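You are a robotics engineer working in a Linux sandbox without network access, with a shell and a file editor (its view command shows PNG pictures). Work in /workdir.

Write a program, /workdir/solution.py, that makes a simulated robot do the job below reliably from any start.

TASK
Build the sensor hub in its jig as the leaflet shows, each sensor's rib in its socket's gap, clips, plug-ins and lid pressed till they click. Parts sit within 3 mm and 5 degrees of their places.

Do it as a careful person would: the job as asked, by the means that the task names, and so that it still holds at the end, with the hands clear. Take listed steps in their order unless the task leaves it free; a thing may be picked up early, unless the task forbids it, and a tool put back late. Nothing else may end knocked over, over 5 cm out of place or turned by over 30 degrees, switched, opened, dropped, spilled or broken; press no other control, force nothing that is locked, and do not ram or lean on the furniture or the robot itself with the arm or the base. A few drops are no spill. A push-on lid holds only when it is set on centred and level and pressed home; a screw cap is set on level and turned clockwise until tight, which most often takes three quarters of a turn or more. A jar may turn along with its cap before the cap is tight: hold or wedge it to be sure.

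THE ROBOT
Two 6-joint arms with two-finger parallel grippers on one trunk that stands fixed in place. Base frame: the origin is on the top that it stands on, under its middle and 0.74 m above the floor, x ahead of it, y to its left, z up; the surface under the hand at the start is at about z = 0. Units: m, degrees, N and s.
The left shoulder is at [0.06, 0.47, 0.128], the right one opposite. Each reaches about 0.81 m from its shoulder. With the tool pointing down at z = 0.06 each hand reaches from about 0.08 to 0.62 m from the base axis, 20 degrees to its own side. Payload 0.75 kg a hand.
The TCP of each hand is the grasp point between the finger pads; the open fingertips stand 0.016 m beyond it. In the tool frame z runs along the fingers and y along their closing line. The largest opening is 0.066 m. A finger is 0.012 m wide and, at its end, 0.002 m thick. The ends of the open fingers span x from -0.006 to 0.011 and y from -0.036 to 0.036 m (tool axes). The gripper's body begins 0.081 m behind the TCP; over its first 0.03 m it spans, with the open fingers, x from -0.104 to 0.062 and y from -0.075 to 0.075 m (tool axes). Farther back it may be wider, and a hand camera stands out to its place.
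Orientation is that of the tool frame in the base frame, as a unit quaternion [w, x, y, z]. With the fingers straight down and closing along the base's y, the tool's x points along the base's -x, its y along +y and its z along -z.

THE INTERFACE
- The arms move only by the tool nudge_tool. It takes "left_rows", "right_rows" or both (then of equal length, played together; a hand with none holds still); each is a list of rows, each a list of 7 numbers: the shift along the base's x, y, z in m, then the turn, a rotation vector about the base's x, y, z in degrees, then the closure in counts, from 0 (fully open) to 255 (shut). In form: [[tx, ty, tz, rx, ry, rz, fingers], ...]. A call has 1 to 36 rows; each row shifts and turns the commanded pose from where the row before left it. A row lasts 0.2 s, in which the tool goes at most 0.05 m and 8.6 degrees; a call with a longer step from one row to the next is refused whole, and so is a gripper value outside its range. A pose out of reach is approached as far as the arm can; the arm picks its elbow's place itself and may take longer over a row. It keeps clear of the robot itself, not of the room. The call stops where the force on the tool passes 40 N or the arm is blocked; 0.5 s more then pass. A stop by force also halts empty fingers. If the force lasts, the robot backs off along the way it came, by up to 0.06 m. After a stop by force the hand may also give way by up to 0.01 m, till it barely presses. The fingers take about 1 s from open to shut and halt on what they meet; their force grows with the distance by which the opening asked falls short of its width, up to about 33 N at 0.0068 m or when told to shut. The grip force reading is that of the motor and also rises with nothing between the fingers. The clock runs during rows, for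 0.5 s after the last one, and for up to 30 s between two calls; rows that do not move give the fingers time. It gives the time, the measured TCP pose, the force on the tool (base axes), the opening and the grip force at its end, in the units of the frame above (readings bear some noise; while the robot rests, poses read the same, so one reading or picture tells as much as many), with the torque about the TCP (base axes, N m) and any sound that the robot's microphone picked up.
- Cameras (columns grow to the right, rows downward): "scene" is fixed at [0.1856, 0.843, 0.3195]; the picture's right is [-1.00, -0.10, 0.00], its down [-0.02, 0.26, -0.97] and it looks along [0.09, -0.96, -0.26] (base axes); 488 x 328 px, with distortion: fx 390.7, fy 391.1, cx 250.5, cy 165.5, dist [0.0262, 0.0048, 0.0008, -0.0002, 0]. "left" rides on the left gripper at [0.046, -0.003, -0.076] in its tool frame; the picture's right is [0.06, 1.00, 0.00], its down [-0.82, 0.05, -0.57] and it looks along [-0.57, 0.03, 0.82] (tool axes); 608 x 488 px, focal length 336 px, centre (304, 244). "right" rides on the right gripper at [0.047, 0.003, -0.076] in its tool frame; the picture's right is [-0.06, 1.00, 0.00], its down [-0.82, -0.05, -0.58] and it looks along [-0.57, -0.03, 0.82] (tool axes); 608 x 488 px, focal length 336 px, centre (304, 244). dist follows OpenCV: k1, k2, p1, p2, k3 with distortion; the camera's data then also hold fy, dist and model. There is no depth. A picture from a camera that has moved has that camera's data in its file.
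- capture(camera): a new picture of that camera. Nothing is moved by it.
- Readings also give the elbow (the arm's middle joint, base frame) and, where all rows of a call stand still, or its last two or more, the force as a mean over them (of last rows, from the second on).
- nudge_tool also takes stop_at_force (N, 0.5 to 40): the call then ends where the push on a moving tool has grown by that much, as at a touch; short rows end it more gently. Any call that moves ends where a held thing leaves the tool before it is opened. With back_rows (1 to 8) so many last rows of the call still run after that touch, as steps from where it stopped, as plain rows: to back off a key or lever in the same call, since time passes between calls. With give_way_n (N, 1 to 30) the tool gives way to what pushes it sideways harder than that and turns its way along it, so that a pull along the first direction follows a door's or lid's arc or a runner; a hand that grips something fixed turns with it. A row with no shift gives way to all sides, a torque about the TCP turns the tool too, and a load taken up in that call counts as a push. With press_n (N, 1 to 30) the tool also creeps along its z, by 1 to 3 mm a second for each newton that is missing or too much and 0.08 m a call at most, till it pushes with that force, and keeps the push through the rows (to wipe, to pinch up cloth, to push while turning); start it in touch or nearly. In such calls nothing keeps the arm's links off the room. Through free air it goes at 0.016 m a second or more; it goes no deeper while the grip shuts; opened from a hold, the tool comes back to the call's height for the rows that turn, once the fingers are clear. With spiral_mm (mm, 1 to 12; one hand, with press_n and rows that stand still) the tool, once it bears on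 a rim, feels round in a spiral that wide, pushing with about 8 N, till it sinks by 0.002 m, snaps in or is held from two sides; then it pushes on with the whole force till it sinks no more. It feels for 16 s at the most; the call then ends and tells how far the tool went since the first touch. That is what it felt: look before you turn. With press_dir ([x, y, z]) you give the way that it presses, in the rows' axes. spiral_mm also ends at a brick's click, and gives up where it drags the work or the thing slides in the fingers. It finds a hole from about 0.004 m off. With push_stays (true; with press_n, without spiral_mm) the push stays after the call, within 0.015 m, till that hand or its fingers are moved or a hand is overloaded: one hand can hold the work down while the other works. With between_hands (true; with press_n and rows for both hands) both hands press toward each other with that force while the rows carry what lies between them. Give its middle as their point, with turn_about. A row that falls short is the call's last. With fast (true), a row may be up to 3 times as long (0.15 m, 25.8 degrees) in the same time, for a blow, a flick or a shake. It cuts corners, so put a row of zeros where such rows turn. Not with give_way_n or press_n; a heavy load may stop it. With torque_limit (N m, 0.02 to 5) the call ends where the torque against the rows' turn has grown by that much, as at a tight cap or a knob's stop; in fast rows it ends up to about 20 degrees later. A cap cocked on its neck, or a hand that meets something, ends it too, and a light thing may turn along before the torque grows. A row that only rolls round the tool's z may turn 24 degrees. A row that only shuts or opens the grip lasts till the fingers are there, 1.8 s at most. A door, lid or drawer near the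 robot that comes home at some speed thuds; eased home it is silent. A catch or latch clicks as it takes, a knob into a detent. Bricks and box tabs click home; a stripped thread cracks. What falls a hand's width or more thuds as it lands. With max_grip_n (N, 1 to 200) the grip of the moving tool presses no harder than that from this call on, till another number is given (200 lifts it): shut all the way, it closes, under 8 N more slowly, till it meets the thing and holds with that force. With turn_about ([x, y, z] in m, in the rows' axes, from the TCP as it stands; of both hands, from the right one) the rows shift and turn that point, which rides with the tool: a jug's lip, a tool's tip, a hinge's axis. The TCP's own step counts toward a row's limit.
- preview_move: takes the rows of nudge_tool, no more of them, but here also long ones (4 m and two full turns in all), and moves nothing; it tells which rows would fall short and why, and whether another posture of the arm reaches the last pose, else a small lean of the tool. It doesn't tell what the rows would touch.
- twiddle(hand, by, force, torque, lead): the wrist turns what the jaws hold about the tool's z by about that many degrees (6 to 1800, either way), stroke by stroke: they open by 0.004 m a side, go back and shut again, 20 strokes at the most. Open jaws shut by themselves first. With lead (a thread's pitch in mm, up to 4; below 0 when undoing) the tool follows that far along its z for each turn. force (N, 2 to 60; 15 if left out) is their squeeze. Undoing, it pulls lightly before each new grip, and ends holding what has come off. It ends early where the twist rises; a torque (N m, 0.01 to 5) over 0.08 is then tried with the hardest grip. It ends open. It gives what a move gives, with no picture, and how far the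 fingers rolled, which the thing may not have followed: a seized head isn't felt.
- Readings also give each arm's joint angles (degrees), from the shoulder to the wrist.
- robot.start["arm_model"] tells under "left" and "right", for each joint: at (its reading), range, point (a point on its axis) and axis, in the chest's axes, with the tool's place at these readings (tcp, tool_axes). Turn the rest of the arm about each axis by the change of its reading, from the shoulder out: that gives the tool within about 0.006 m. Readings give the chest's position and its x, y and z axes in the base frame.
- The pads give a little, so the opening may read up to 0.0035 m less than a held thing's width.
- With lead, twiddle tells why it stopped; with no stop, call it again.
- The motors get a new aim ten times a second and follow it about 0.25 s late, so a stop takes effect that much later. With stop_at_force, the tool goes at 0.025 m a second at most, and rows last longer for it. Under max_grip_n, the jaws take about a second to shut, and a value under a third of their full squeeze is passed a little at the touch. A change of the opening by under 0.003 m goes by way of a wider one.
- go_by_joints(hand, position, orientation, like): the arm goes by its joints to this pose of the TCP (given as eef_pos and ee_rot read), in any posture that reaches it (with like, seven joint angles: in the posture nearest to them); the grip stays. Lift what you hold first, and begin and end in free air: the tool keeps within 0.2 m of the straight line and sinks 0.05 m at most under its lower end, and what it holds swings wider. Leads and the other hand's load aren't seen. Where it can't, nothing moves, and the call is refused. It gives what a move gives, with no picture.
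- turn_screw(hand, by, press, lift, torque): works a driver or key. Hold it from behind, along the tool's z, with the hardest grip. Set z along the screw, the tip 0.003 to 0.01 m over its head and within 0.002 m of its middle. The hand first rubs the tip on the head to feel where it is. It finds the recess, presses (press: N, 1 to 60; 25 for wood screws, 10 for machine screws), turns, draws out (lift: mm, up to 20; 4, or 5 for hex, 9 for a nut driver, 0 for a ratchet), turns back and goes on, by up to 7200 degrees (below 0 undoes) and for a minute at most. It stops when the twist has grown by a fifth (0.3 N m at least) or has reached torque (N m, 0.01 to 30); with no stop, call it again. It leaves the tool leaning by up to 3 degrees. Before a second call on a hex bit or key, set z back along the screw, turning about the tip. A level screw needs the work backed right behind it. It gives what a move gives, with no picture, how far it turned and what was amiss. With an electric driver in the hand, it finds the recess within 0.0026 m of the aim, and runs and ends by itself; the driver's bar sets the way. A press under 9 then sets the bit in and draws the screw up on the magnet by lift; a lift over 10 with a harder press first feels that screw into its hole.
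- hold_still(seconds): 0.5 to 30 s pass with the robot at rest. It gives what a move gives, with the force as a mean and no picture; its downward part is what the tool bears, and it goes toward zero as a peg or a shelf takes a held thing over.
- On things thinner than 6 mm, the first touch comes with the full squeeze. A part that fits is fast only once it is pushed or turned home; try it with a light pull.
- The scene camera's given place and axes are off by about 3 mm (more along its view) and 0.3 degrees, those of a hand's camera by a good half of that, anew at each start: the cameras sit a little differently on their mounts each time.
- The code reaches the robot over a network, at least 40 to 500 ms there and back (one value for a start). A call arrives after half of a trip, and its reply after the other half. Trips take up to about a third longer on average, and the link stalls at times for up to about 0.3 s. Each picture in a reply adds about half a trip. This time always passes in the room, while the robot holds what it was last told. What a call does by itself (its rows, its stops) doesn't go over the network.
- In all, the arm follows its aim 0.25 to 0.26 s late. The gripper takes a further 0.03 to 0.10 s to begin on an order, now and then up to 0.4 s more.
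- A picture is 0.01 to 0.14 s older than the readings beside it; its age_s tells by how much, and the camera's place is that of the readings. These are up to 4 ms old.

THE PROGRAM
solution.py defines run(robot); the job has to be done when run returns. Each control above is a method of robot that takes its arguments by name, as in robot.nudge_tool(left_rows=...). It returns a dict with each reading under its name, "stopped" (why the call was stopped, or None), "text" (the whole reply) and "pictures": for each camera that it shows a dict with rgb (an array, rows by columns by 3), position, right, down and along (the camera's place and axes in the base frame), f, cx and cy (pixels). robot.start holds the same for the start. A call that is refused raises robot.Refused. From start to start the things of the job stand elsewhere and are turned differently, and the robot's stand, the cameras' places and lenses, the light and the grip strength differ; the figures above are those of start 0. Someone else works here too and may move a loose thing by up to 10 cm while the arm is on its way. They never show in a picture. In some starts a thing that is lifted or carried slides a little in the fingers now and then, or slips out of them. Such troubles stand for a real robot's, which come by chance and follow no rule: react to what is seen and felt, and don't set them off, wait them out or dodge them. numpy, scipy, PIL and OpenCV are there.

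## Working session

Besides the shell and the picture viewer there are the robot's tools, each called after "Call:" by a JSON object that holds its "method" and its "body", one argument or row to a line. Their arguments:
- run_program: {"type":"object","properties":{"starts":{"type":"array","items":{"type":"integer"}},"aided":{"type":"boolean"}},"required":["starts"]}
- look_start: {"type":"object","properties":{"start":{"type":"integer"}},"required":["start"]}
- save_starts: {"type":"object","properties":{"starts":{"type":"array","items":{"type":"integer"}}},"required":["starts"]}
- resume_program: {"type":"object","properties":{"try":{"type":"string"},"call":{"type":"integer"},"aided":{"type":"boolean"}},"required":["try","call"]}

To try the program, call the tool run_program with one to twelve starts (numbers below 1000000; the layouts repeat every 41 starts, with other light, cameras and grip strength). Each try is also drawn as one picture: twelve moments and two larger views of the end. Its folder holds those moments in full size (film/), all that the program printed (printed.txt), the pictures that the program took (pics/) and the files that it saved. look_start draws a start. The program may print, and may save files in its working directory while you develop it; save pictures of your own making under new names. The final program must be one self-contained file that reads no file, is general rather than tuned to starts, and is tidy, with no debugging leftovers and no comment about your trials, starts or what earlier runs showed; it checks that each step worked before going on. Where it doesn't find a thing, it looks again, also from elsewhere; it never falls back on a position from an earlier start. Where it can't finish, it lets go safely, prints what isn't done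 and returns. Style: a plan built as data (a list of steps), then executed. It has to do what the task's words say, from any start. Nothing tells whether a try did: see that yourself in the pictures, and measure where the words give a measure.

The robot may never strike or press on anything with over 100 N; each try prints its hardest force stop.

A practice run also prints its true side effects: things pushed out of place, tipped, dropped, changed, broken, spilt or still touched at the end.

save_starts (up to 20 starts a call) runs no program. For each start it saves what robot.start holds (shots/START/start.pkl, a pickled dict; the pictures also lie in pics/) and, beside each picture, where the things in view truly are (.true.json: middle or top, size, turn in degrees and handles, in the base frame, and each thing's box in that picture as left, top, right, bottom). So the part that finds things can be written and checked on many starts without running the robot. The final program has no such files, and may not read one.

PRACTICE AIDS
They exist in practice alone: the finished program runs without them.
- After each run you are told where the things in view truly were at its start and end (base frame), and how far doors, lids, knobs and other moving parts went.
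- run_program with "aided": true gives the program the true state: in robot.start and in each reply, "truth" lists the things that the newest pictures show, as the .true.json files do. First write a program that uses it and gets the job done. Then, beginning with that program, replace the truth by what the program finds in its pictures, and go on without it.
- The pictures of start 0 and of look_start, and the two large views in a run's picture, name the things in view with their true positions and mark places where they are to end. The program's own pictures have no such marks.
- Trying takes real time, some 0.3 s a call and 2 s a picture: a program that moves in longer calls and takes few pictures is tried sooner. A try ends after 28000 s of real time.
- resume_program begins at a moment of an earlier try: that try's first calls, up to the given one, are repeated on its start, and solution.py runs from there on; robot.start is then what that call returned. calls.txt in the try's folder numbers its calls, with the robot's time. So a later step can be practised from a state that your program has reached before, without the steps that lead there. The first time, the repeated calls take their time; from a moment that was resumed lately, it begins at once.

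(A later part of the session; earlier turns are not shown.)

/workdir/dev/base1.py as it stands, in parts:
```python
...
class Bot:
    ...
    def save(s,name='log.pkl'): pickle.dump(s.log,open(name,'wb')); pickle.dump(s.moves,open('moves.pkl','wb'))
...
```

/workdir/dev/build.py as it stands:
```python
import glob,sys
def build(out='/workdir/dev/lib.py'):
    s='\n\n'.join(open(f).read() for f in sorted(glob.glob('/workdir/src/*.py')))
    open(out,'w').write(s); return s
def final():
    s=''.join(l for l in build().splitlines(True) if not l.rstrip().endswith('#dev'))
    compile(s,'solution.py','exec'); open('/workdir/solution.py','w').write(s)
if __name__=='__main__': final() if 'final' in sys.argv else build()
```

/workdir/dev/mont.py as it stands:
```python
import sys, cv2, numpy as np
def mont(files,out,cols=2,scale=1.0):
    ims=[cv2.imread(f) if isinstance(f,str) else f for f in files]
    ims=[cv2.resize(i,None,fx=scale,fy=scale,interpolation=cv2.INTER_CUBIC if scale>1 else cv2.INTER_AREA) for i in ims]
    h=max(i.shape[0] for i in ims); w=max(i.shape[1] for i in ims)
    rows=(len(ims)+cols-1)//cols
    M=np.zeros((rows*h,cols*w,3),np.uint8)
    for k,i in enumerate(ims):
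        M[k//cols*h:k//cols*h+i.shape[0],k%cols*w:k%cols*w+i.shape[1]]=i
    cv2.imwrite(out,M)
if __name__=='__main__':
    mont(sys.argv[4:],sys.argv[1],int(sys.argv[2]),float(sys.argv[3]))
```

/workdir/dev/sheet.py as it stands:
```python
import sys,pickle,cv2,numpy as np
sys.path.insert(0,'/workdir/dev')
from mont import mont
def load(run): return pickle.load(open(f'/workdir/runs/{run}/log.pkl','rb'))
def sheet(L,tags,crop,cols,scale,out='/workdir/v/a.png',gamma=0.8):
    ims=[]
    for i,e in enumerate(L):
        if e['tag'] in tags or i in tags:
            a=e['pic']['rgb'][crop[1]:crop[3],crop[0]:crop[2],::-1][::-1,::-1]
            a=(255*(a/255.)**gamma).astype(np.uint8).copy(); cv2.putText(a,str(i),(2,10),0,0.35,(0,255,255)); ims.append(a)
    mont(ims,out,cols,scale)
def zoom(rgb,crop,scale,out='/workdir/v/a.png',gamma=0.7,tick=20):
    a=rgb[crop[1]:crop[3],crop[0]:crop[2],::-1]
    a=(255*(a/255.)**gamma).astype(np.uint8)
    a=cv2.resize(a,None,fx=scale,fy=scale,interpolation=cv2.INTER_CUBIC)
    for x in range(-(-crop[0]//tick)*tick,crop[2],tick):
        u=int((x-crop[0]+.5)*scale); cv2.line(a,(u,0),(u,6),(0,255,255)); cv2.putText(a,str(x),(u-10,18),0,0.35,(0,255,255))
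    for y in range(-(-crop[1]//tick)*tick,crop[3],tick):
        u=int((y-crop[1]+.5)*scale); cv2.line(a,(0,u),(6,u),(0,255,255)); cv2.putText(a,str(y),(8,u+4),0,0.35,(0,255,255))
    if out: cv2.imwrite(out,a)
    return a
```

Call:
{"method": "run_program", "body": {
  "starts": [200,201,202,203,204,205,206,207,208,209,210,211],
  "aided": false
}}

```text
start 200: the program ran to its end; ended at 1377 s after 790 calls; force stops 0; side effects: none; picture: runs/022_start200/film.png
truly, at the start (base frame, m): hub board middle [0.477, 0.132, 0.012], turned -81.0 degrees; white spacer middle [0.14, 0.077, 0.007], turned 167.0 degrees; white spacer middle [0.203, 0.352, 0.011], turned 141.0 degrees; white spacer middle [0.221, 0.457, 0.007], turned 57.0 degrees; white spacer middle [0.421, -0.056, 0.007], turned 49.0 degrees; yellow board clip middle [0.245, 0.167, 0.011], turned -39.0 degrees; yellow board clip middle [0.317, 0.248, 0.011], turned -6.0 degrees; yellow board clip middle [0.124, 0.045, 0.007], turned -39.0 degrees; yellow board clip middle [0.287, 0.239, 0.011], turned 135.0 degrees; flex sensor middle [0.528, -0.343, 0.018], turned -60.0 degrees; flex sensor middle [0.148, -0.074, 0.018], turned 86.0 degrees; flex sensor middle [0.284, -0.215, 0.022], turned 51.0 degrees; flex sensor middle [0.118, -0.019, 0.018], turned 16.0 degrees; blue relay middle [0.36, 0.129, 0.012], turned 5.0 degrees; blue relay middle [0.451, 0.021, 0.012], turned -4.0 degrees; green terminal block middle [0.132, -0.225, 0.01], turned -149.0 degrees
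truly, at the end (base frame, m): hub board middle [0.294, -0.001, 0.039], turned -90.0 degrees; yellow board clip middle [0.33, -0.056, 0.036], turned -46.0 degrees; yellow board clip middle [0.33, 0.056, 0.036], turned -63.0 degrees; yellow board clip middle [0.258, 0.056, 0.036], turned -23.0 degrees; yellow board clip middle [0.258, -0.046, 0.036], turned -129.0 degrees; flex sensor middle [0.293, 0.038, 0.047], turned -90.0 degrees; flex sensor middle [0.293, -0.04, 0.047], turned -90.0 degrees; flex sensor middle [0.293, 0.012, 0.047], turned -90.0 degrees; blue relay middle [0.326, 0.029, 0.041], turned -90.0 degrees; blue relay middle [0.326, -0.031, 0.041], turned -90.0 degrees; green terminal block middle [0.262, 0.019, 0.038], turned -90.0 degrees; red fuse middle [0.262, -0.019, 0.038], turned -90.0 degrees; hub lid middle [0.294, 0.0, 0.047], turned -90.0 degrees; spacer tray middle [0.274, 0.277, 0.005], turned -82.0 degrees; plug-in tray middle [0.29, -0.265, 0.005], turned -90.0 degrees
Trying again: stopped in row 12 (right hand): the held thing left the tool; the commanded pose is now the measured one
The hub is built.

start 201: the program ran to its end; ended at 1429 s after 1066 calls; force stops 0; side effects: none; picture: runs/022_start201/film.png
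truly, at the start (base frame, m): hub board middle [0.393, 0.256, 0.012], turned -85.0 degrees; white spacer middle [0.438, 0.129, 0.007], turned -115.0 degrees; white spacer middle [0.421, 0.363, 0.007], turned 73.0 degrees; yellow board clip middle [0.216, 0.303, 0.011], turned -127.0 degrees; yellow board clip middle [0.399, 0.077, 0.007], turned -27.0 degrees; flex sensor middle [0.128, -0.071, 0.018], turned 164.0 degrees; flex sensor middle [0.193, -0.361, 0.018], turned -78.0 degrees; flex sensor middle [0.195, -0.275, 0.022], turned -57.0 degrees; flex sensor middle [0.201, -0.079, 0.018], turned 34.0 degrees; blue relay middle [0.095, -0.03, 0.012], turned 25.0 degrees; blue relay middle [0.378, -0.042, 0.012], turned 141.0 degrees; green terminal block middle [0.352, -0.122, 0.01], turned -147.0 degrees; red fuse middle [0.108, -0.348, 0.002], turned 123.0 degrees; hub lid middle [0.412, -0.255, 0.033], turned -98.0 degrees; hub base middle [0.245, 0.05, 0.023], turned -90.0 degrees; plug-in tray middle [0.24, -0.215, 0.005], turned -90.0 degrees
truly, at the end (base frame, m): hub board middle [0.245, 0.049, 0.039], turned -90.0 degrees; yellow board clip middle [0.209, 0.003, 0.036], turned -131.0 degrees; yellow board clip middle [0.208, 0.105, 0.036], turned -36.0 degrees; yellow board clip middle [0.281, -0.006, 0.036], turned 117.0 degrees; yellow board clip middle [0.28, 0.106, 0.036], turned -15.0 degrees; flex sensor middle [0.243, 0.088, 0.047], turned -91.0 degrees; flex sensor middle [0.243, 0.01, 0.047], turned -90.0 degrees; flex sensor middle [0.243, 0.036, 0.047], turned -90.0 degrees; flex sensor middle [0.243, 0.062, 0.047], turned -90.0 degrees; blue relay middle [0.277, 0.079, 0.041], turned -91.0 degrees; blue relay middle [0.277, 0.019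, 0.041], turned 89.0 degrees; green terminal block middle [0.213, 0.069, 0.038], turned -90.0 degrees; red fuse middle [0.213, 0.031, 0.038], turned 90.0 degrees; hub lid middle [0.244, 0.049, 0.047], turned -90.0 degrees; spacer tray middle [0.24, 0.315, 0.005], turned -90.0 degrees; plug-in tray middle [0.24, -0.215, 0.005], turned -90.0 degrees
The hub is built.

start 202: the program ran to its end; ended at 1058 s after 623 calls; force stops 0; side effects: none; picture: runs/022_start202/film.png
truly, at the start (base frame, m): hub board middle [0.459, 0.346, 0.012], turned 94.0 degrees; white spacer middle [0.37, 0.358, 0.007], turned -115.0 degrees; white spacer middle [0.14, -0.037, 0.007], turned -163.0 degrees; white spacer middle [0.533, 0.252, 0.007], turned -118.0 degrees; white spacer middle [0.165, 0.392, 0.007], turned -114.0 degrees; yellow board clip middle [0.432, 0.061, 0.007], turned 46.0 degrees; yellow board clip middle [0.403, 0.125, 0.007], turned -100.0 degrees; yellow board clip middle [0.425, -0.063, 0.007], turned 46.0 degrees; yellow board clip middle [0.412, 0.243, 0.007], turned 27.0 degrees; flex sensor middle [0.138, -0.266, 0.018], turned 18.0 degrees; flex sensor middle [0.467, -0.004, 0.018], turned 14.0 degrees; flex sensor middle [0.091, 0.013, 0.018], turned -159.0 degrees; flex sensor middle [0.429, -0.358, 0.018], turned -80.0 degrees; blue relay middle [0.129, -0.223, 0.012], turned 123.0 degrees; blue relay middle [0.243, -0.297, 0.016], turned 128.0 degrees; green terminal block middle [0.405, -0.417, 0.01], turned -176.0 degrees
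truly, at the end (base frame, m): hub board middle [0.295, -0.001, 0.039], turned -90.0 degrees; yellow board clip middle [0.331, -0.056, 0.036], turned -151.0 degrees; yellow board clip middle [0.259, -0.046, 0.036], turned 57.0 degrees; flex sensor middle [0.294, 0.012, 0.047], turned -90.0 degrees; blue relay middle [0.327, -0.031, 0.041], turned 90.0 degrees; green terminal block middle [0.263, 0.019, 0.038], turned -91.0 degrees; red fuse middle [0.263, -0.018, 0.039], turned 89.0 degrees; hub lid middle [0.295, 0.0, 0.047], turned -90.0 degrees; plug-in tray middle [0.29, -0.265, 0.005], turned -90.0 degrees; spacer tray middle [0.29, 0.265, 0.005], turned -90.0 degrees
The hub is built.

start 203: the program ran to its end; ended at 1269 s after 783 calls; force stops 0; side effects: none; picture: runs/022_start203/film.png
truly, at the start (base frame, m): hub board middle [0.456, 0.285, 0.012], turned 90.0 degrees; white spacer middle [0.411, 0.069, 0.007], turned -160.0 degrees; white spacer middle [0.402, 0.015, 0.007], turned 49.0 degrees; white spacer middle [0.14, 0.357, 0.007], turned -110.0 degrees; white spacer middle [0.479, 0.073, 0.007], turned -1.0 degrees; yellow board clip middle [0.146, 0.172, 0.007], turned 56.0 degrees; yellow board clip middle [0.147, 0.081, 0.007], turned 10.0 degrees; yellow board clip middle [0.242, 0.388, 0.007], turned 104.0 degrees; yellow board clip middle [0.463, 0.03, 0.007], turned 63.0 degrees; flex sensor middle [0.455, -0.077, 0.018], turned -139.0 degrees; flex sensor middle [0.153, -0.164, 0.018], turned -92.0 degrees; flex sensor middle [0.444, -0.151, 0.018], turned 56.0 degrees; flex sensor middle [0.183, -0.339, 0.018], turned -18.0 degrees; blue relay middle [0.499, 0.002, 0.012], turned -158.0 degrees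; blue relay middle [0.439, 0.153, 0.012], turned 30.0 degrees; red fuse middle [0.463, -0.226, 0.002], turned 73.0 degrees
truly, at the end (base frame, m): hub board middle [0.296, -0.001, 0.039], turned -90.0 degrees; yellow board clip middle [0.259, 0.056, 0.036], turned 82.0 degrees; yellow board clip middle [0.331, 0.056, 0.036], turned 28.0 degrees; yellow board clip middle [0.331, -0.056, 0.036], turned 153.0 degrees; flex sensor middle [0.294, -0.014, 0.047], turned -90.0 degrees; flex sensor middle [0.294, 0.012, 0.047], turned -89.0 degrees; flex sensor middle [0.294, -0.04, 0.047], turned -89.0 degrees; blue relay middle [0.327, 0.029, 0.041], turned -91.0 degrees; red fuse middle [0.264, -0.019, 0.038], turned 90.0 degrees; hub lid middle [0.295, 0.0, 0.047], turned 90.0 degrees; plug-in tray middle [0.29, -0.265, 0.005], turned -90.0 degrees; spacer tray middle [0.292, 0.264, 0.005], turned -90.0 degrees
Trying again: the clip is not where it was
The hub is built.

start 204: the program ran to its end; ended at 1050 s after 630 calls; force stops 0; side effects: none; picture: runs/022_start204/film.png
truly, at the start (base frame, m): hub board middle [0.452, 0.176, 0.012], turned -88.0 degrees; white spacer middle [0.498, 0.024, 0.007], turned -38.0 degrees; white spacer middle [0.164, 0.359, 0.007], turned 103.0 degrees; white spacer middle [0.245, 0.138, 0.007], turned 165.0 degrees; white spacer middle [0.256, 0.344, 0.011], turned 69.0 degrees; yellow board clip middle [0.405, 0.326, 0.007], turned -179.0 degrees; yellow board clip middle [0.316, 0.417, 0.007], turned 73.0 degrees; yellow board clip middle [0.448, -0.011, 0.007], turned -98.0 degrees; yellow board clip middle [0.159, 0.054, 0.007], turned -147.0 degrees; flex sensor middle [0.431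, -0.081, 0.018], turned -161.0 degrees; flex sensor middle [0.149, -0.246, 0.018], turned 46.0 degrees; flex sensor middle [0.372, -0.14, 0.018], turned 141.0 degrees; flex sensor middle [0.374, -0.254, 0.018], turned 166.0 degrees; blue relay middle [0.246, -0.177, 0.016], turned -132.0 degrees; green terminal block middle [0.435, 0.029, 0.01], turned 86.0 degrees; red fuse middle [0.181, -0.107, 0.002], turned -47.0 degrees
truly, at the end (base frame, m): hub board middle [0.294, 0.0, 0.039], turned -90.0 degrees; yellow board clip middle [0.331, 0.056, 0.036], turned 126.0 degrees; blue relay middle [0.326, 0.03, 0.041], turned -90.0 degrees; green terminal block middle [0.262, 0.02, 0.038], turned 90.0 degrees; hub lid middle [0.295, 0.0, 0.047], turned -90.0 degrees; spacer tray middle [0.29, 0.265, 0.005], turned -90.0 degrees; plug-in tray middle [0.288, -0.267, 0.005], turned -90.0 degrees
Trying again: the block is not where it was
The hub is built.

start 205: the program ran to its end; ended at 1126 s after 698 calls; force stops 0; side effects: none; picture: runs/022_start205/film.png
truly, at the start (base frame, m): hub board middle [0.473, 0.21, 0.012], turned -97.0 degrees; white spacer middle [0.316, 0.236, 0.011], turned 159.0 degrees; white spacer middle [0.458, 0.099, 0.007], turned 122.0 degrees; white spacer middle [0.416, 0.028, 0.007], turned 149.0 degrees; yellow board clip middle [0.436, 0.322, 0.007], turned 25.0 degrees; yellow board clip middle [0.196, 0.263, 0.011], turned 38.0 degrees; yellow board clip middle [0.393, 0.143, 0.007], turned -175.0 degrees; yellow board clip middle [0.118, -0.005, 0.007], turned -161.0 degrees; flex sensor middle [0.646, -0.157, 0.018], turned -137.0 degrees; flex sensor middle [0.218, -0.385, 0.018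], turned 150.0 degrees; flex sensor middle [0.538, -0.251, 0.018], turned 43.0 degrees; flex sensor middle [0.363, -0.148, 0.018], turned 97.0 degrees; blue relay middle [0.415, -0.048, 0.012], turned -120.0 degrees; blue relay middle [0.484, -0.021, 0.012], turned 95.0 degrees; green terminal block middle [0.27, -0.429, 0.01], turned 126.0 degrees; red fuse middle [0.184, -0.391, 0.002], turned 98.0 degrees
truly, at the end (base frame, m): hub board middle [0.296, 0.0, 0.039], turned -90.0 degrees; yellow board clip middle [0.26, 0.056, 0.036], turned -21.0 degrees; yellow board clip middle [0.332, -0.056, 0.036], turned 107.0 degrees; yellow board clip middle [0.332, 0.056, 0.036], turned 143.0 degrees; yellow board clip middle [0.26, -0.046, 0.036], turned -130.0 degrees; flex sensor middle [0.646, -0.157, 0.018], turned -137.0 degrees; flex sensor middle [0.488, -0.492, 0.018], turned 117.0 degrees; flex sensor middle [0.538, -0.251, 0.018], turned 43.0 degrees; flex sensor middle [0.363, -0.148, 0.018], turned 97.0 degrees; blue relay middle [0.328, 0.029, 0.041], turned -92.0 degrees; blue relay middle [0.328, -0.03, 0.041], turned 89.0 degrees; green terminal block middle [0.584, -0.417, 0.01], turned 121.0 degrees; red fuse middle [0.184, -0.391, 0.002], turned 98.0 degrees; hub lid middle [0.455, -0.225, 0.033], turned -90.0 degrees; spacer tray middle [0.252, 0.298, 0.005], turned -83.0 degrees; plug-in tray middle [0.205, -0.259, 0.005], turned -81.0 degrees
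Trying again: the spacer is not where it was
Trying again: there is no way to grasp the fuse
Trying again: there is no way to grasp the fuse
Trying again: there is no way to grasp the fuse
Trying again: there is no way to grasp the fuse
Trying again: there is no way to grasp the fuse
Trying again: there is no way to grasp the fuse
Trying again: there is no way to grasp the fuse
Trying again: there is no way to grasp the fuse
Stopped: the fuse could not be fitted. Not fitted: fuse, block, sensor, sensor, sensor, sensor, lid

start 206: the program ran to its end; ended at 1166 s after 840 calls; force stops 0; side effects: none; picture: runs/022_start206/film.png
truly, at the start (base frame, m): hub board middle [0.416, 0.146, 0.012], turned -97.0 degrees; white spacer middle [0.374, 0.032, 0.007], turned -80.0 degrees; white spacer middle [0.418, 0.283, 0.007], turned -11.0 degrees; yellow board clip middle [0.225, 0.269, 0.011], turned 178.0 degrees; yellow board clip middle [0.362, -0.063, 0.007], turned -134.0 degrees; yellow board clip middle [0.111, -0.097, 0.007], turned -101.0 degrees; yellow board clip middle [0.315, 0.363, 0.007], turned 125.0 degrees; flex sensor middle [0.415, -0.048, 0.018], turned 157.0 degrees; flex sensor middle [0.454, -0.002, 0.018], turned -53.0 degrees; flex sensor middle [0.268, -0.489, 0.018], turned 0.0 degrees; flex sensor middle [0.083, -0.171, 0.018], turned -88.0 degrees; blue relay middle [0.486, -0.324, 0.012], turned -65.0 degrees; blue relay middle [0.074, -0.118, 0.012], turned 94.0 degrees; green terminal block middle [0.039, -0.213, 0.01], turned 20.0 degrees; red fuse middle [0.316, -0.401, 0.008], turned 82.0 degrees; hub lid middle [0.407, -0.199, 0.033], turned 73.0 degrees
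truly, at the end (base frame, m): hub board middle [0.245, -0.051, 0.039], turned -90.0 degrees; yellow board clip middle [0.209, -0.096, 0.036], turned -136.0 degrees; yellow board clip middle [0.281, -0.106, 0.036], turned 47.0 degrees; flex sensor middle [0.244, -0.09, 0.047], turned -90.0 degrees; flex sensor middle [0.244, -0.064, 0.047], turned -90.0 degrees; flex sensor middle [0.244, -0.038, 0.047], turned -90.0 degrees; blue relay middle [0.277, -0.081, 0.041], turned 90.0 degrees; green terminal block middle [0.213, -0.031, 0.038], turned -90.0 degrees; red fuse middle [0.213, -0.069, 0.038], turned -90.0 degrees; hub lid middle [0.245, -0.05, 0.047], turned 90.0 degrees; plug-in tray middle [0.24, -0.315, 0.005], turned -90.0 degrees; spacer tray middle [0.24, 0.215, 0.005], turned -90.0 degrees
The hub is built.

start 207: the program ran to its end; ended at 1380 s after 704 calls; force stops 0; side effects: none; picture: runs/022_start207/film.png
truly, at the start (base frame, m): hub board middle [0.45, 0.16, 0.012], turned -90.0 degrees; white spacer middle [0.298, 0.272, 0.011], turned -17.0 degrees; white spacer middle [0.54, 0.252, 0.007], turned 161.0 degrees; white spacer middle [0.151, -0.004, 0.007], turned -8.0 degrees; white spacer middle [0.153, 0.328, 0.007], turned -46.0 degrees; yellow board clip middle [0.487, 0.042, 0.007], turned 157.0 degrees; yellow board clip middle [0.412, 0.017, 0.007], turned -44.0 degrees; yellow board clip middle [0.065, 0.025, 0.007], turned -169.0 degrees; yellow board clip middle [0.134, 0.138, 0.007], turned 66.0 degrees; flex sensor middle [0.171, -0.418, 0.022], turned -174.0 degrees; flex sensor middle [0.351, -0.342, 0.018], turned 150.0 degrees; flex sensor middle [0.265, -0.25, 0.022], turned -102.0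 degrees; flex sensor middle [0.244, -0.311, 0.022], turned 8.0 degrees; blue relay middle [0.487, -0.009, 0.012], turned 72.0 degrees; blue relay middle [0.436, -0.139, 0.012], turned -154.0 degrees; green terminal block middle [0.542, -0.302, 0.01], turned -37.0 degrees
truly, at the end (base frame, m): hub board middle [0.295, -0.05, 0.039], turned -90.0 degrees; yellow board clip middle [0.259, -0.096, 0.036], turned 140.0 degrees; flex sensor middle [0.294, -0.063, 0.047], turned -89.0 degrees; blue relay middle [0.327, -0.02, 0.041], turned -91.0 degrees; red fuse middle [0.263, -0.068, 0.038], turned -90.0 degrees; hub lid middle [0.295, -0.05, 0.047], turned -90.0 degrees; plug-in tray middle [0.228, -0.328, 0.005], turned -99.0 degrees; spacer tray middle [0.31, 0.239, 0.005], turned -93.0 degrees
Trying again: the spacer is not where it was
The hub is built.

start 208: the program ran to its end; ended at 1444 s after 1552 calls; force stops 0; side effects: none; picture: runs/022_start208/film.png
truly, at the start (base frame, m): hub board middle [0.406, 0.098, 0.012], turned 77.0 degrees; white spacer middle [0.402, 0.392, 0.007], turned -176.0 degrees; yellow board clip middle [0.43, 0.223, 0.007], turned -74.0 degrees; flex sensor middle [0.078, -0.157, 0.018], turned -124.0 degrees; flex sensor middle [0.391, -0.298, 0.018], turned 85.0 degrees; flex sensor middle [0.324, -0.271, 0.018], turned -3.0 degrees; flex sensor middle [0.044, -0.075, 0.018], turned 22.0 degrees; blue relay middle [0.287, -0.379, 0.012], turned -34.0 degrees; blue relay middle [0.481, -0.022, 0.012], turned 132.0 degrees; green terminal block middle [0.041, -0.352, 0.01], turned 41.0 degrees; red fuse middle [0.414, -0.029, 0.002], turned -88.0 degrees; hub lid middle [0.405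, -0.175, 0.033], turned -90.0 degrees; hub base middle [0.245, 0.05, 0.023], turned -90.0 degrees; spacer tray middle [0.257, 0.359, 0.005], turned -96.0 degrees; plug-in tray middle [0.24, -0.215, 0.005], turned -90.0 degrees; hub leaflet middle [0.614, -0.008, 0.133], turned -90.0 degrees
truly, at the end (base frame, m): hub board middle [0.245, 0.05, 0.039], turned -90.0 degrees; yellow board clip middle [0.281, -0.006, 0.036], turned -18.0 degrees; yellow board clip middle [0.209, 0.004, 0.036], turned 101.0 degrees; flex sensor middle [0.244, 0.037, 0.047], turned -90.0 degrees; blue relay middle [0.277, 0.02, 0.041], turned 89.0 degrees; red fuse middle [0.213, 0.032, 0.038], turned 90.0 degrees; hub lid middle [0.245, 0.05, 0.047], turned -90.0 degrees; spacer tray middle [0.257, 0.36, 0.005], turned -96.0 degrees; plug-in tray middle [0.24, -0.215, 0.005], turned -90.0 degrees
The hub is built.

start 209: the program ran to its end; ended at 938 s after 455 calls; force stops 0; side effects: none; picture: runs/022_start209/film.png
truly, at the start (base frame, m): hub board middle [0.396, 0.291, 0.012], turned -83.0 degrees; white spacer middle [0.231, 0.37, 0.011], turned 65.0 degrees; white spacer middle [0.331, 0.192, 0.007], turned -128.0 degrees; white spacer middle [0.36, 0.081, 0.007], turned -120.0 degrees; yellow board clip middle [0.102, 0.25, 0.007], turned -82.0 degrees; yellow board clip middle [0.418, 0.063, 0.007], turned -84.0 degrees; yellow board clip middle [0.396, 0.134, 0.007], turned 103.0 degrees; yellow board clip middle [0.352, 0.123, 0.007], turned -113.0 degrees; flex sensor middle [0.324, -0.236, 0.018], turned 158.0 degrees; flex sensor middle [0.373, -0.196, 0.018], turned 39.0 degrees; flex sensor middle [0.085, -0.219, 0.018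], turned -121.0 degrees; flex sensor middle [0.434, -0.077, 0.018], turned -27.0 degrees; blue relay middle [0.372, 0.171, 0.012], turned -58.0 degrees; blue relay middle [0.136, -0.063, 0.012], turned 8.0 degrees; green terminal block middle [0.187, -0.283, 0.014], turned 63.0 degrees; red fuse middle [0.357, 0.0, 0.002], turned 119.0 degrees
truly, at the end (base frame, m): hub board middle [0.396, 0.291, 0.012], turned -83.0 degrees; white spacer middle [0.051, 0.396, 0.007], turned 17.0 degrees; white spacer middle [0.209, -0.045, 0.021], turned -40.0 degrees; white spacer middle [0.281, 0.057, 0.021], turned -96.0 degrees; white spacer middle [0.209, 0.056, 0.021], turned -75.0 degrees; yellow board clip middle [0.102, 0.25, 0.007], turned -82.0 degrees; yellow board clip middle [0.418, 0.063, 0.007], turned -84.0 degrees; yellow board clip middle [0.396, 0.134, 0.007], turned 103.0 degrees; yellow board clip middle [0.352, 0.123, 0.007], turned -113.0 degrees; flex sensor middle [0.324, -0.236, 0.018], turned 158.0 degrees; flex sensor middle [0.373, -0.196, 0.018], turned 39.0 degrees; flex sensor middle [0.085, -0.219, 0.018], turned -121.0 degrees; flex sensor middle [0.434, -0.077, 0.018], turned -27.0 degrees; blue relay middle [0.372, 0.171, 0.012], turned -58.0 degrees; blue relay middle [0.136, -0.063, 0.012], turned 8.0 degrees; green terminal block middle [0.187, -0.283, 0.014], turned 63.0 degrees
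Trying again: the spacer is not where it was
Stopped: no spacer is to be seen. Not fitted: spacer, board, clip, clip, clip, clip, relay, relay, fuse, block, sensor, sensor, sensor, sensor, lid

start 210: the program ran to its end; ended at 1656 s after 1136 calls; force stops 0; side effects: none; picture: runs/022_start210/film.png
truly, at the start (base frame, m): hub board middle [0.053, -0.319, 0.012], turned -108.0 degrees; white spacer middle [0.25, -0.434, 0.007], turned 22.0 degrees; white spacer middle [0.099, -0.098, 0.007], turned 102.0 degrees; white spacer middle [0.208, -0.359, 0.011], turned 137.0 degrees; white spacer middle [0.042, -0.126, 0.007], turned -125.0 degrees; yellow board clip middle [0.207, -0.161, 0.011], turned 48.0 degrees; yellow board clip middle [0.075, -0.218, 0.007], turned -168.0 degrees; yellow board clip middle [0.237, -0.387, 0.007], turned 123.0 degrees; yellow board clip middle [0.255, -0.222, 0.011], turned -125.0 degrees; flex sensor middle [0.228, 0.356, 0.022], turned 35.0 degrees; flex sensor middle [0.082, 0.101, 0.018], turned -92.0 degrees; flex sensor middle [0.313, 0.437, 0.018], turned -177.0 degrees; flex sensor middle [0.104, 0.33, 0.018], turned 124.0 degrees; blue relay middle [0.223, 0.176, 0.016], turned -91.0 degrees; blue relay middle [0.329, 0.033, 0.012], turned 78.0 degrees; green terminal block middle [0.355, 0.092, 0.01], turned 127.0 degrees
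truly, at the end (base frame, m): hub lid middle [0.205, 0.0, 0.047], turned 90.0 degrees; plug-in tray middle [0.222, 0.274, 0.005], turned 90.0 degrees; spacer tray middle [0.212, -0.256, 0.005], turned 94.0 degrees
Trying again: the spacer is not where it was
Trying again: the board has slid too far in the fingers
The hub is built.

start 211: the program ran to its end; ended at 1117 s after 672 calls; force stops 0; side effects: none; picture: runs/022_start211/film.png
truly, at the start (base frame, m): hub board middle [0.422, 0.341, 0.012], turned -164.0 degrees; white spacer middle [0.342, 0.08, 0.007], turned 142.0 degrees; white spacer middle [0.318, 0.385, 0.007], turned 92.0 degrees; white spacer middle [0.384, 0.14, 0.007], turned 104.0 degrees; yellow board clip middle [0.386, 0.079, 0.007], turned 19.0 degrees; yellow board clip middle [0.406, 0.202, 0.007], turned 159.0 degrees; yellow board clip middle [0.44, -0.062, 0.007], turned 31.0 degrees; yellow board clip middle [0.462, -0.019, 0.007], turned -21.0 degrees; flex sensor middle [0.356, -0.06, 0.018], turned 68.0 degrees; flex sensor middle [0.551, -0.299, 0.018], turned 126.0 degrees; flex sensor middle [0.187, -0.258, 0.022], turned 130.0 degrees; red fuse middle [0.394, -0.148, 0.002], turned 99.0 degrees; hub lid middle [0.405, -0.275, 0.033], turned -90.0 degrees; hub base middle [0.245, -0.05, 0.023], turned -90.0 degrees; spacer tray middle [0.24, 0.215, 0.005], turned -90.0 degrees; hub leaflet middle [0.61, -0.037, 0.133], turned -92.0 degrees
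truly, at the end (base frame, m): hub board middle [0.245, -0.05, 0.039], turned -90.0 degrees; yellow board clip middle [0.209, 0.006, 0.036], turned 9.0 degrees; yellow board clip middle [0.281, 0.006, 0.036], turned 100.0 degrees; yellow board clip middle [0.209, -0.096, 0.036], turned 49.0 degrees; flex sensor middle [0.244, -0.063, 0.047], turned -90.0 degrees; flex sensor middle [0.244, -0.011, 0.047], turned -89.0 degrees; blue relay middle [0.277, -0.02, 0.041], turned 90.0 degrees; green terminal block middle [0.213, -0.03, 0.038], turned 90.0 degrees; red fuse middle [0.213, -0.068, 0.038], turned -90.0 degrees; hub lid middle [0.245, -0.05, 0.047], turned -90.0 degrees; plug-in tray middle [0.231, -0.347, 0.005], turned -96.0 degrees; spacer tray middle [0.24, 0.215, 0.005], turned -90.0 degrees
The hub is built.
```

View /workdir/runs/022_start205/film.png

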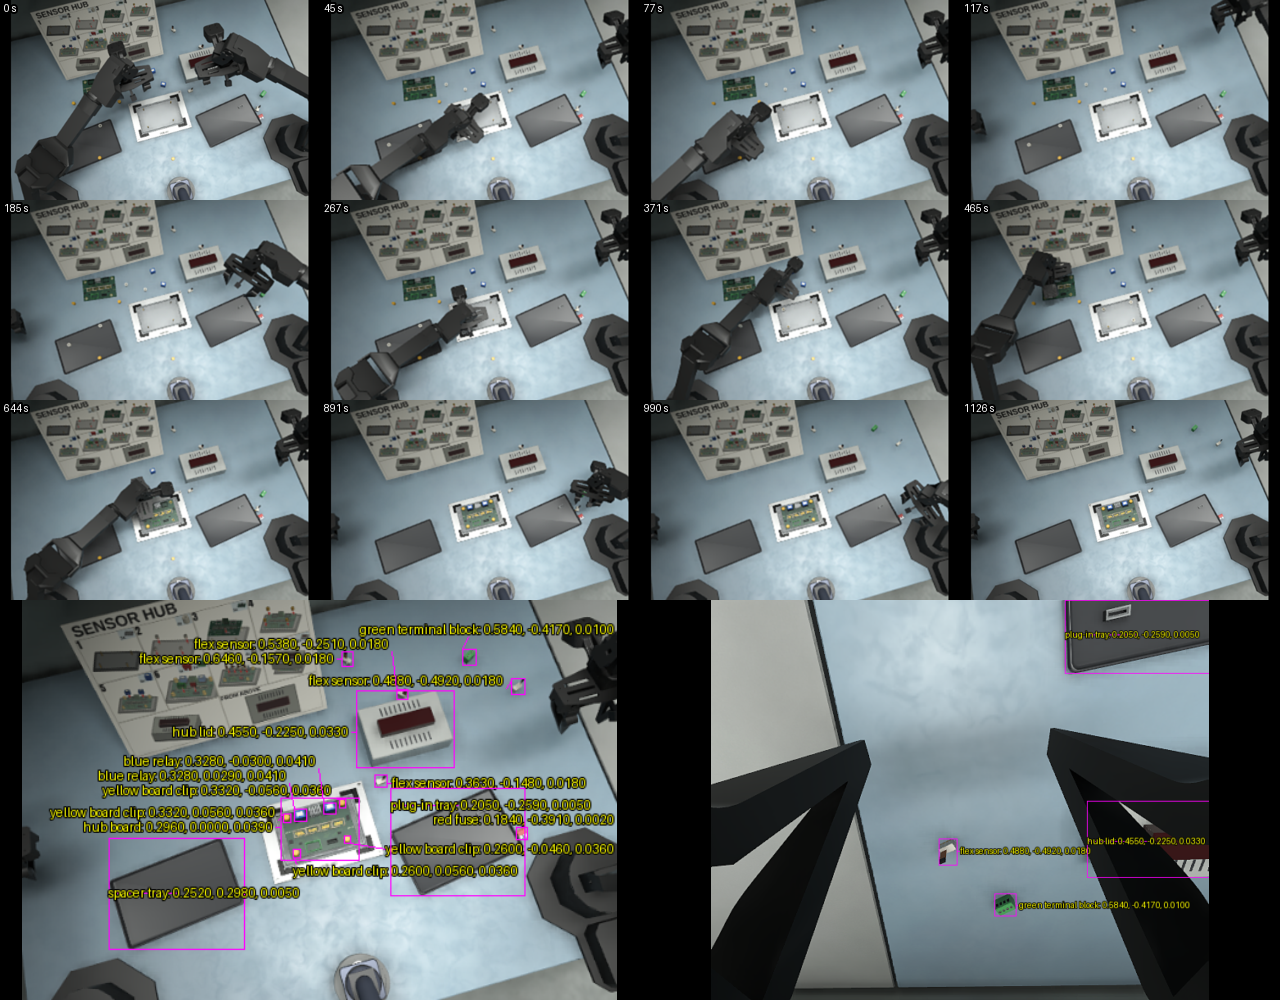

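View /workdir/runs/022_start209/film.png

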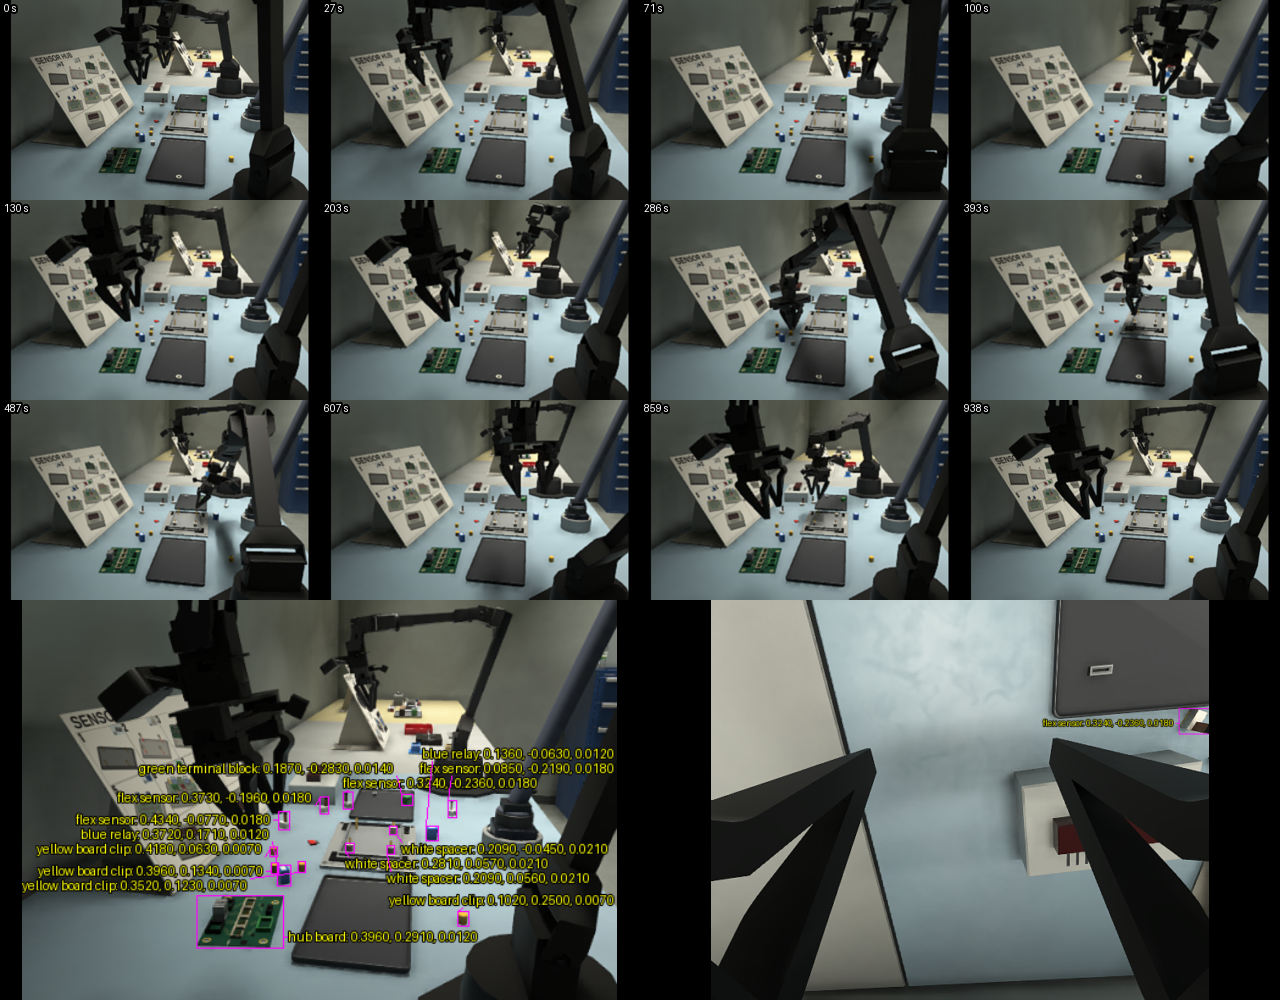

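```bash
cd /workdir; ls runs/022_start205 | head; ls runs/022_start205/pics | wc -l; ls runs/022_start205/pics | tail -8; tail -30 runs/022_start205/calls.txt | cut -c1-200; ls runs/022_start209/pics | tail -4; du -sh runs; df -h /workdir | tail -1
```

```text
calls.txt
film
film.png
pics
printed.txt
solution.py
220
740_right.json
740_right.png
744_right.json
744_right.png
746_right.json
746_right.png
748_right.json
748_right.png
669 1034.9 s nudge_tool
670 1035.8 s nudge_tool
671 1036.0 s capture
672 1041.2 s nudge_tool
673 1041.4 s capture
674 1046.6 s nudge_tool
675 1046.7 s capture
676 1057.1 s nudge_tool
677 1058.0 s nudge_tool
678 1058.2 s capture
679 1063.4 s nudge_tool
680 1063.7 s capture
681 1068.9 s nudge_tool
682 1069.1 s capture
683 1079.5 s nudge_tool
684 1080.3 s nudge_tool
685 1080.5 s capture
686 1085.8 s nudge_tool
687 1086.0 s capture
688 1091.1 s nudge_tool
689 1091.3 s capture
690 1101.7 s nudge_tool
691 1102.6 s nudge_tool
692 1102.8 s capture
693 1108.0 s nudge_tool
694 1108.2 s capture
695 1113.4 s nudge_tool
696 1113.6 s capture
697 1124.2 s nudge_tool
698 1125.5 s nudge_tool
501_right.json
501_right.png
503_right.json
503_right.png
11G	runs
/dev/vda        252G   12G   70G  15% /
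```

```bash
cd /workdir && python3 - <<'E'
from PIL import Image
import glob
fs=sorted(glob.glob('runs/022_start205/pics/*_right.png'))[-4:]
print(fs)
W=Image.new('RGB',(1216,976))
for k,f in enumerate(fs): W.paste(Image.open(f),(608*(k%2),488*(k//2)))
W.save('v/a.png')
fs=sorted(glob.glob('runs/022_start209/pics/*_left.png'))
print([f[-12:-9] for f in fs])
E
cat dev/tools.py; cat dev/devlog.py; grep -c . runs/022_start209/calls.txt
```

```text
['runs/022_start205/pics/740_right.png', 'runs/022_start205/pics/744_right.png', 'runs/022_start205/pics/746_right.png', 'runs/022_start205/pics/748_right.png']
['000', '005', '008', '011', '013', '017', '020', '022', '025', '028', '031', '033', '037', '040', '043', '048', '051', '053', '137', '151', '156', '168', '211', '222', '227', '238', '277', '282', '284', '286', '323', '334', '339', '351', '354', '357', '359', '361', '363', '365', '367', '370', '372', '374', '376', '379', '382', '384', '387', '389', '391', '434', '436', '438', '440', '442', '444', '446', '448', '451', '453', '455', '457', '459', '462', '465', '467']
import os; os.environ['OPENBLAS_NUM_THREADS']='1'
import sys,pickle,json,time,glob,copy; sys.path.insert(0,'/workdir/dev')
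import build; build.build('/workdir/dev/offlib.py')
from offlib import *
import offlib as lib, devlog
from mont import mont
from sheet import zoom
def stream(f):
    out=[]
    if not os.path.exists(f): return out
    with open(f,'rb') as h:
        while True:
            try: out.append(pickle.load(h))
            except (EOFError,pickle.UnpicklingError): return out
def folder(run): return run if '/' in run else sorted(glob.glob(f'/workdir/runs/*{run}'))[-1]
def loadrun(run,frozen=True,ids=None):
    """arms, views; frozen: each view keeps the calibration of its time"""
    d=folder(run); R=type('R',(),dict(start=pickle.load(open(d+'/start.pkl','rb'))))
    arms={s:Arm(R,s,[]) for s in ('left','right')}; views={}
    for e in stream(d+'/views.pkl'):
        if ids is not None and e['id'] not in ids: continue
        a=arms[e['side']]
        if frozen: a=copy.copy(a); a.set_error(e['error']); a.mount=e['mount']
        v=View(e['picture'],a,e['q'],e['opening']); v.id=e['id']; views[v.id]=v
    return arms,views
def overlay(view,items,scale=2,crop=None,gamma=.7,text='',mask=False,size=None,pad=.65,dots=5):
    items=[(SHAPES[s] if isinstance(s,str) else s,T) for s,T in items]
    if crop=='auto':
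        px=view.project(carry(items[0][1],items[0][0].corners)); c=(px.min(0)+px.max(0))/2; r=min(330,max(20,(px.max(0)-px.min(0)).max()*pad))
        if r==330: c=np.array([304,244])
        crop=(c[0]-r,c[1]-r,c[0]+r,c[1]+r)
    if crop is None: crop=(0,0,608,488)
    if size: scale=size/(crop[2]-crop[0])
    A=np.array([[scale,0,-crop[0]*scale],[0,scale,-crop[1]*scale]],float)
    a=(255*(view.rgb[...,::-1]/255.)**gamma).astype(np.uint8)
    if mask: a[view.clear==0,2]=120
    a=cv2.warpAffine(a,A,(int(round((crop[2]-crop[0])*scale)),int(round((crop[3]-crop[1])*scale))),flags=cv2.INTER_CUBIC)
    for (shape,T),col in zip(items,itertools.cycle([(0,0,255),(0,255,255),(255,0,255),(255,255,0)])):
        o=shape.outline(carry(inverse(T),view.eye),dots/scale/view.f,1.3/view.f)
        for u in view.project(carry(T,o.points))@A[:,:2].T+A[:,2]:
            if abs(u).max()<5000: cv2.circle(a,(int(u[0]*16),int(u[1]*16)),10,col,-1,cv2.LINE_AA,4)
    cv2.putText(a,text,(3,12),0,0.42,(0,0,0),3); cv2.putText(a,text,(3,12),0,0.42,(0,255,255)); return a
def tw(t): return np.r_[t[:3]/MM,t[3:]/DEG]
def show(T): return np.r_[T[:3,3]/MM,heading(T[:3,0])/DEG,tilt_of(T)/DEG].round(1)
def bundle(make,P,free,views,poses,doubt,rounds=3,reach=2.5,pitch=3,sig=1.0,**k):
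    P=dict(P); P0=dict(P); priors=list(poses); poses=list(poses)
    for it in range(rounds):
        sh=Shape(make(P)); d=[]
        for n in free:
            Q=dict(P); Q[n]+=0.01; d.append((Shape(make(Q)).ends-sh.ends)/0.01)
        nf=len(free); H=np.eye(nf)/sig**2; g=np.array([P0[n]-P[n] for n in free])/sig**2; sc=[]
        for i,v in enumerate(views):
            f=fit([v],sh,poses[i],doubt,(reach,),pitch,prior=priors[i],**k); poses[i]=T=f.pose; sc.append(f.score)
            e=Edges(v,sh,T,pitch,**k)
            if len(e)<6: continue
            e.match(T,reach); m,J=e.misses(T); w=e.weight/(1+(m/(.5*reach))**2)**2
            o=e.outline; Jp=np.array([(((D[o.edge,0]*(1-o.along[:,None])+D[o.edge,1]*o.along[:,None])@T[:3,:3].T)*J[:,:3]).sum(1) for D in d]).T
            S=np.diag(doubt**-2.); A=np.linalg.inv((J.T*w)@J+S); B=(Jp.T*w)@J
            H+=(Jp.T*w)@Jp-B@A@B.T; g+=Jp.T@(w*m)-B@A@(J.T@(w*m)+S@twist_between(T,priors[i]))
        for n,x in zip(free,np.linalg.solve(H,g)): P[n]+=x
    sd=np.sqrt(np.diag(np.linalg.inv(H)))
    print('scores',np.array(sc)); print(', '.join(f'{n}={P[n]:.2f}'+(f'(±{s:.1f})' if s>.15 else '') for n,s in zip(free,sd)))
    return P,poses
def calrun(s):
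    A,V=loadrun(f'008_start{s}',False); C,J=pickle.load(open(f'/workdir/v/cal{s}.pkl','rb'))
    for k,a in A.items(): a.set_error(C[k][0]); a.mount=C[k][1]
    for v in V.values(): v.refresh()
    return list(A.values()),list(V.values()),Thing('jig',J)
def bigrun(s):
    arms,views,jig=calrun(s)
    for a in arms: a.cast=colour_cast([v for v in views if v.arm is a])
    f=f'/workdir/v/big{s}.pkl'
    if not os.path.exists(f):
        things=[jig,Thing('mast',np.eye(4))]+[Thing('foot',frame(a.shoulder*(1,1,0))) for a in arms]
        for n,z in (('lid',.05),('board',.003),('tray',.007)): things+=find_large(views,n,z,KINDS[n].count,things)
        things+=find_large(views,'leaflet',0,1,things,lambda p:carry(inverse(jig.pose),p)[...,1]>0)
        recalibrate(arms,views,things,(4,2,2))
        pickle.dump(([a.error for a in arms],[(t.name,t.pose) for t in things]),open(f,'wb'))
        print(s,*[f'{x.name}{show(x.pose)}' for x in things[6:]])
    E,T=pickle.load(open(f,'rb'))
    for a,e in zip(arms,E): a.set_error(e)
    for v in views: v.refresh()
    return arms,views,[Thing(*t) for t in T]
def state(run,call):
    sys.modules['lib']=lib
    return pickle.load(open(folder(run)+f'/state_{call}.pkl','rb'))[0]
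def truths(layout):
    out=[]
    for f in glob.glob(f'/workdir/shots/{layout%41}/pics/*.true.json'):
        for t in json.load(open(f))['things']:
            if not any(t['name']==o['name'] and t.get('centre')==o.get('centre') for o in out): out.append(t)
    return out
def surveyed(run):
    d=folder(run); b=state(run,open(d+'/states.txt').readline().split()[0]); arms={a.side:a for a in b.arms}; views=[]
    for e in stream(d+'/views.pkl'):
        v=View(e['picture'],arms[e['side']],e['q'],e['opening']); v.id=e['id']; v.call=e['call']; views.append(v)
    return b,views
import os,time,pickle,numpy as np
np.set_printoptions(suppress=True,precision=2,linewidth=200)
LIVE='_start' in os.getcwd()
START=int(os.getcwd().split('_start')[-1].split('_')[0].split('/')[0]) if LIVE else 0
LOG=open('log.txt','a') if LIVE else None
QUIET=False; N=[0]; CALLS=[0]; T0=time.time()
def fmt(x): return f'{x:.3g}' if isinstance(x,(float,np.floating)) else str(x)
def trace(*a):
    if LIVE or not QUIET: print(*map(fmt,a),file=LOG,flush=True)
def trace_preview(text,n):
    CALLS[0]+=1; trace(f'    c{CALLS[0]} preview',n,text.split('short:')[-1][:120])
def trace_move(arm,rows,options=None):
    CALLS[0]+=1; r=arm.reply; extra=[l for l in r['text'].split('\n') if not l.startswith(('time_s','left_','right_','chest','stops so far','left joints','right joints','truth'))]
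    trace(f'    c{CALLS[0]} t{r["time_s"]} r{time.time()-T0:.0f}',arm.side[0],len(rows),(arm.pose[:3,3]*1e3).round(1),'F',arm.force,'o',round(arm.opening*1e3,1),r[arm.side+'_gripper_force'],options or '',*extra)
    if r.get('truth') and arm.held:
        with open('moves.pkl','ab') as f: pickle.dump(dict(call=CALLS[0],name=arm.held.name,tool=arm.pose,hold=arm.hold,first=arm.first_hold,truth=r['truth']),f)
def trace_view(view,reply):
    picture=view.picture
    CALLS[0]+=1; a=view.arm; view.id=N[0]; N[0]+=1
    with open('views.pkl','ab') as f: pickle.dump(dict(id=view.id,side=a.side,picture=picture,q=view.q,opening=view.opening,error=a.error,mount=a.mount,call=CALLS[0],truth=reply.get('truth')),f)
    trace(f'    c{CALLS[0]} view',view.id,*[l for l in reply['text'].splitlines() if 'heard' in l])
def trace_fit(views,name,pose,score,tag=''):
    if LIVE:
        with open('fits.pkl','ab') as f: pickle.dump(dict(ids=[getattr(v,'id',-1) for v in views],name=name,pose=pose,score=score,tag=tag),f)
def checkpoint(builder,label):
    if not LIVE: return
    arms=builder.arms; robot=arms[0].robot; t=max(a.reply['time_s'] for a in arms)
    for a in arms: a.robot=None
    import copy
    b=copy.copy(builder); b.troubles=None
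    with open(f'state_{CALLS[0]}.pkl','wb') as f: pickle.dump((b,N[0]),f)
    for a in arms: a.robot=robot
    with open('states.txt','a') as f: print(CALLS[0],t,label,file=f)
    trace('CHECKPOINT',CALLS[0],label)
def restore(robot):
    import glob
    if robot.start['time_s']<1:
        pickle.dump(robot.start,open('start.pkl','wb')); return None
    run,call=open('/workdir/dev/resume.txt').read().split()
    d=glob.glob(f'/workdir/runs/{run}*_start{START}')[0]
    os.system(f'cp {d}/start.pkl .')
    b,N[0]=pickle.load(open(f'{d}/state_{call}.pkl','rb')); CALLS[0]=int(call)
    for a in b.arms: a.robot=robot
    import lib; b.troubles=lib.Setback,robot.Refused
    return b
455
```

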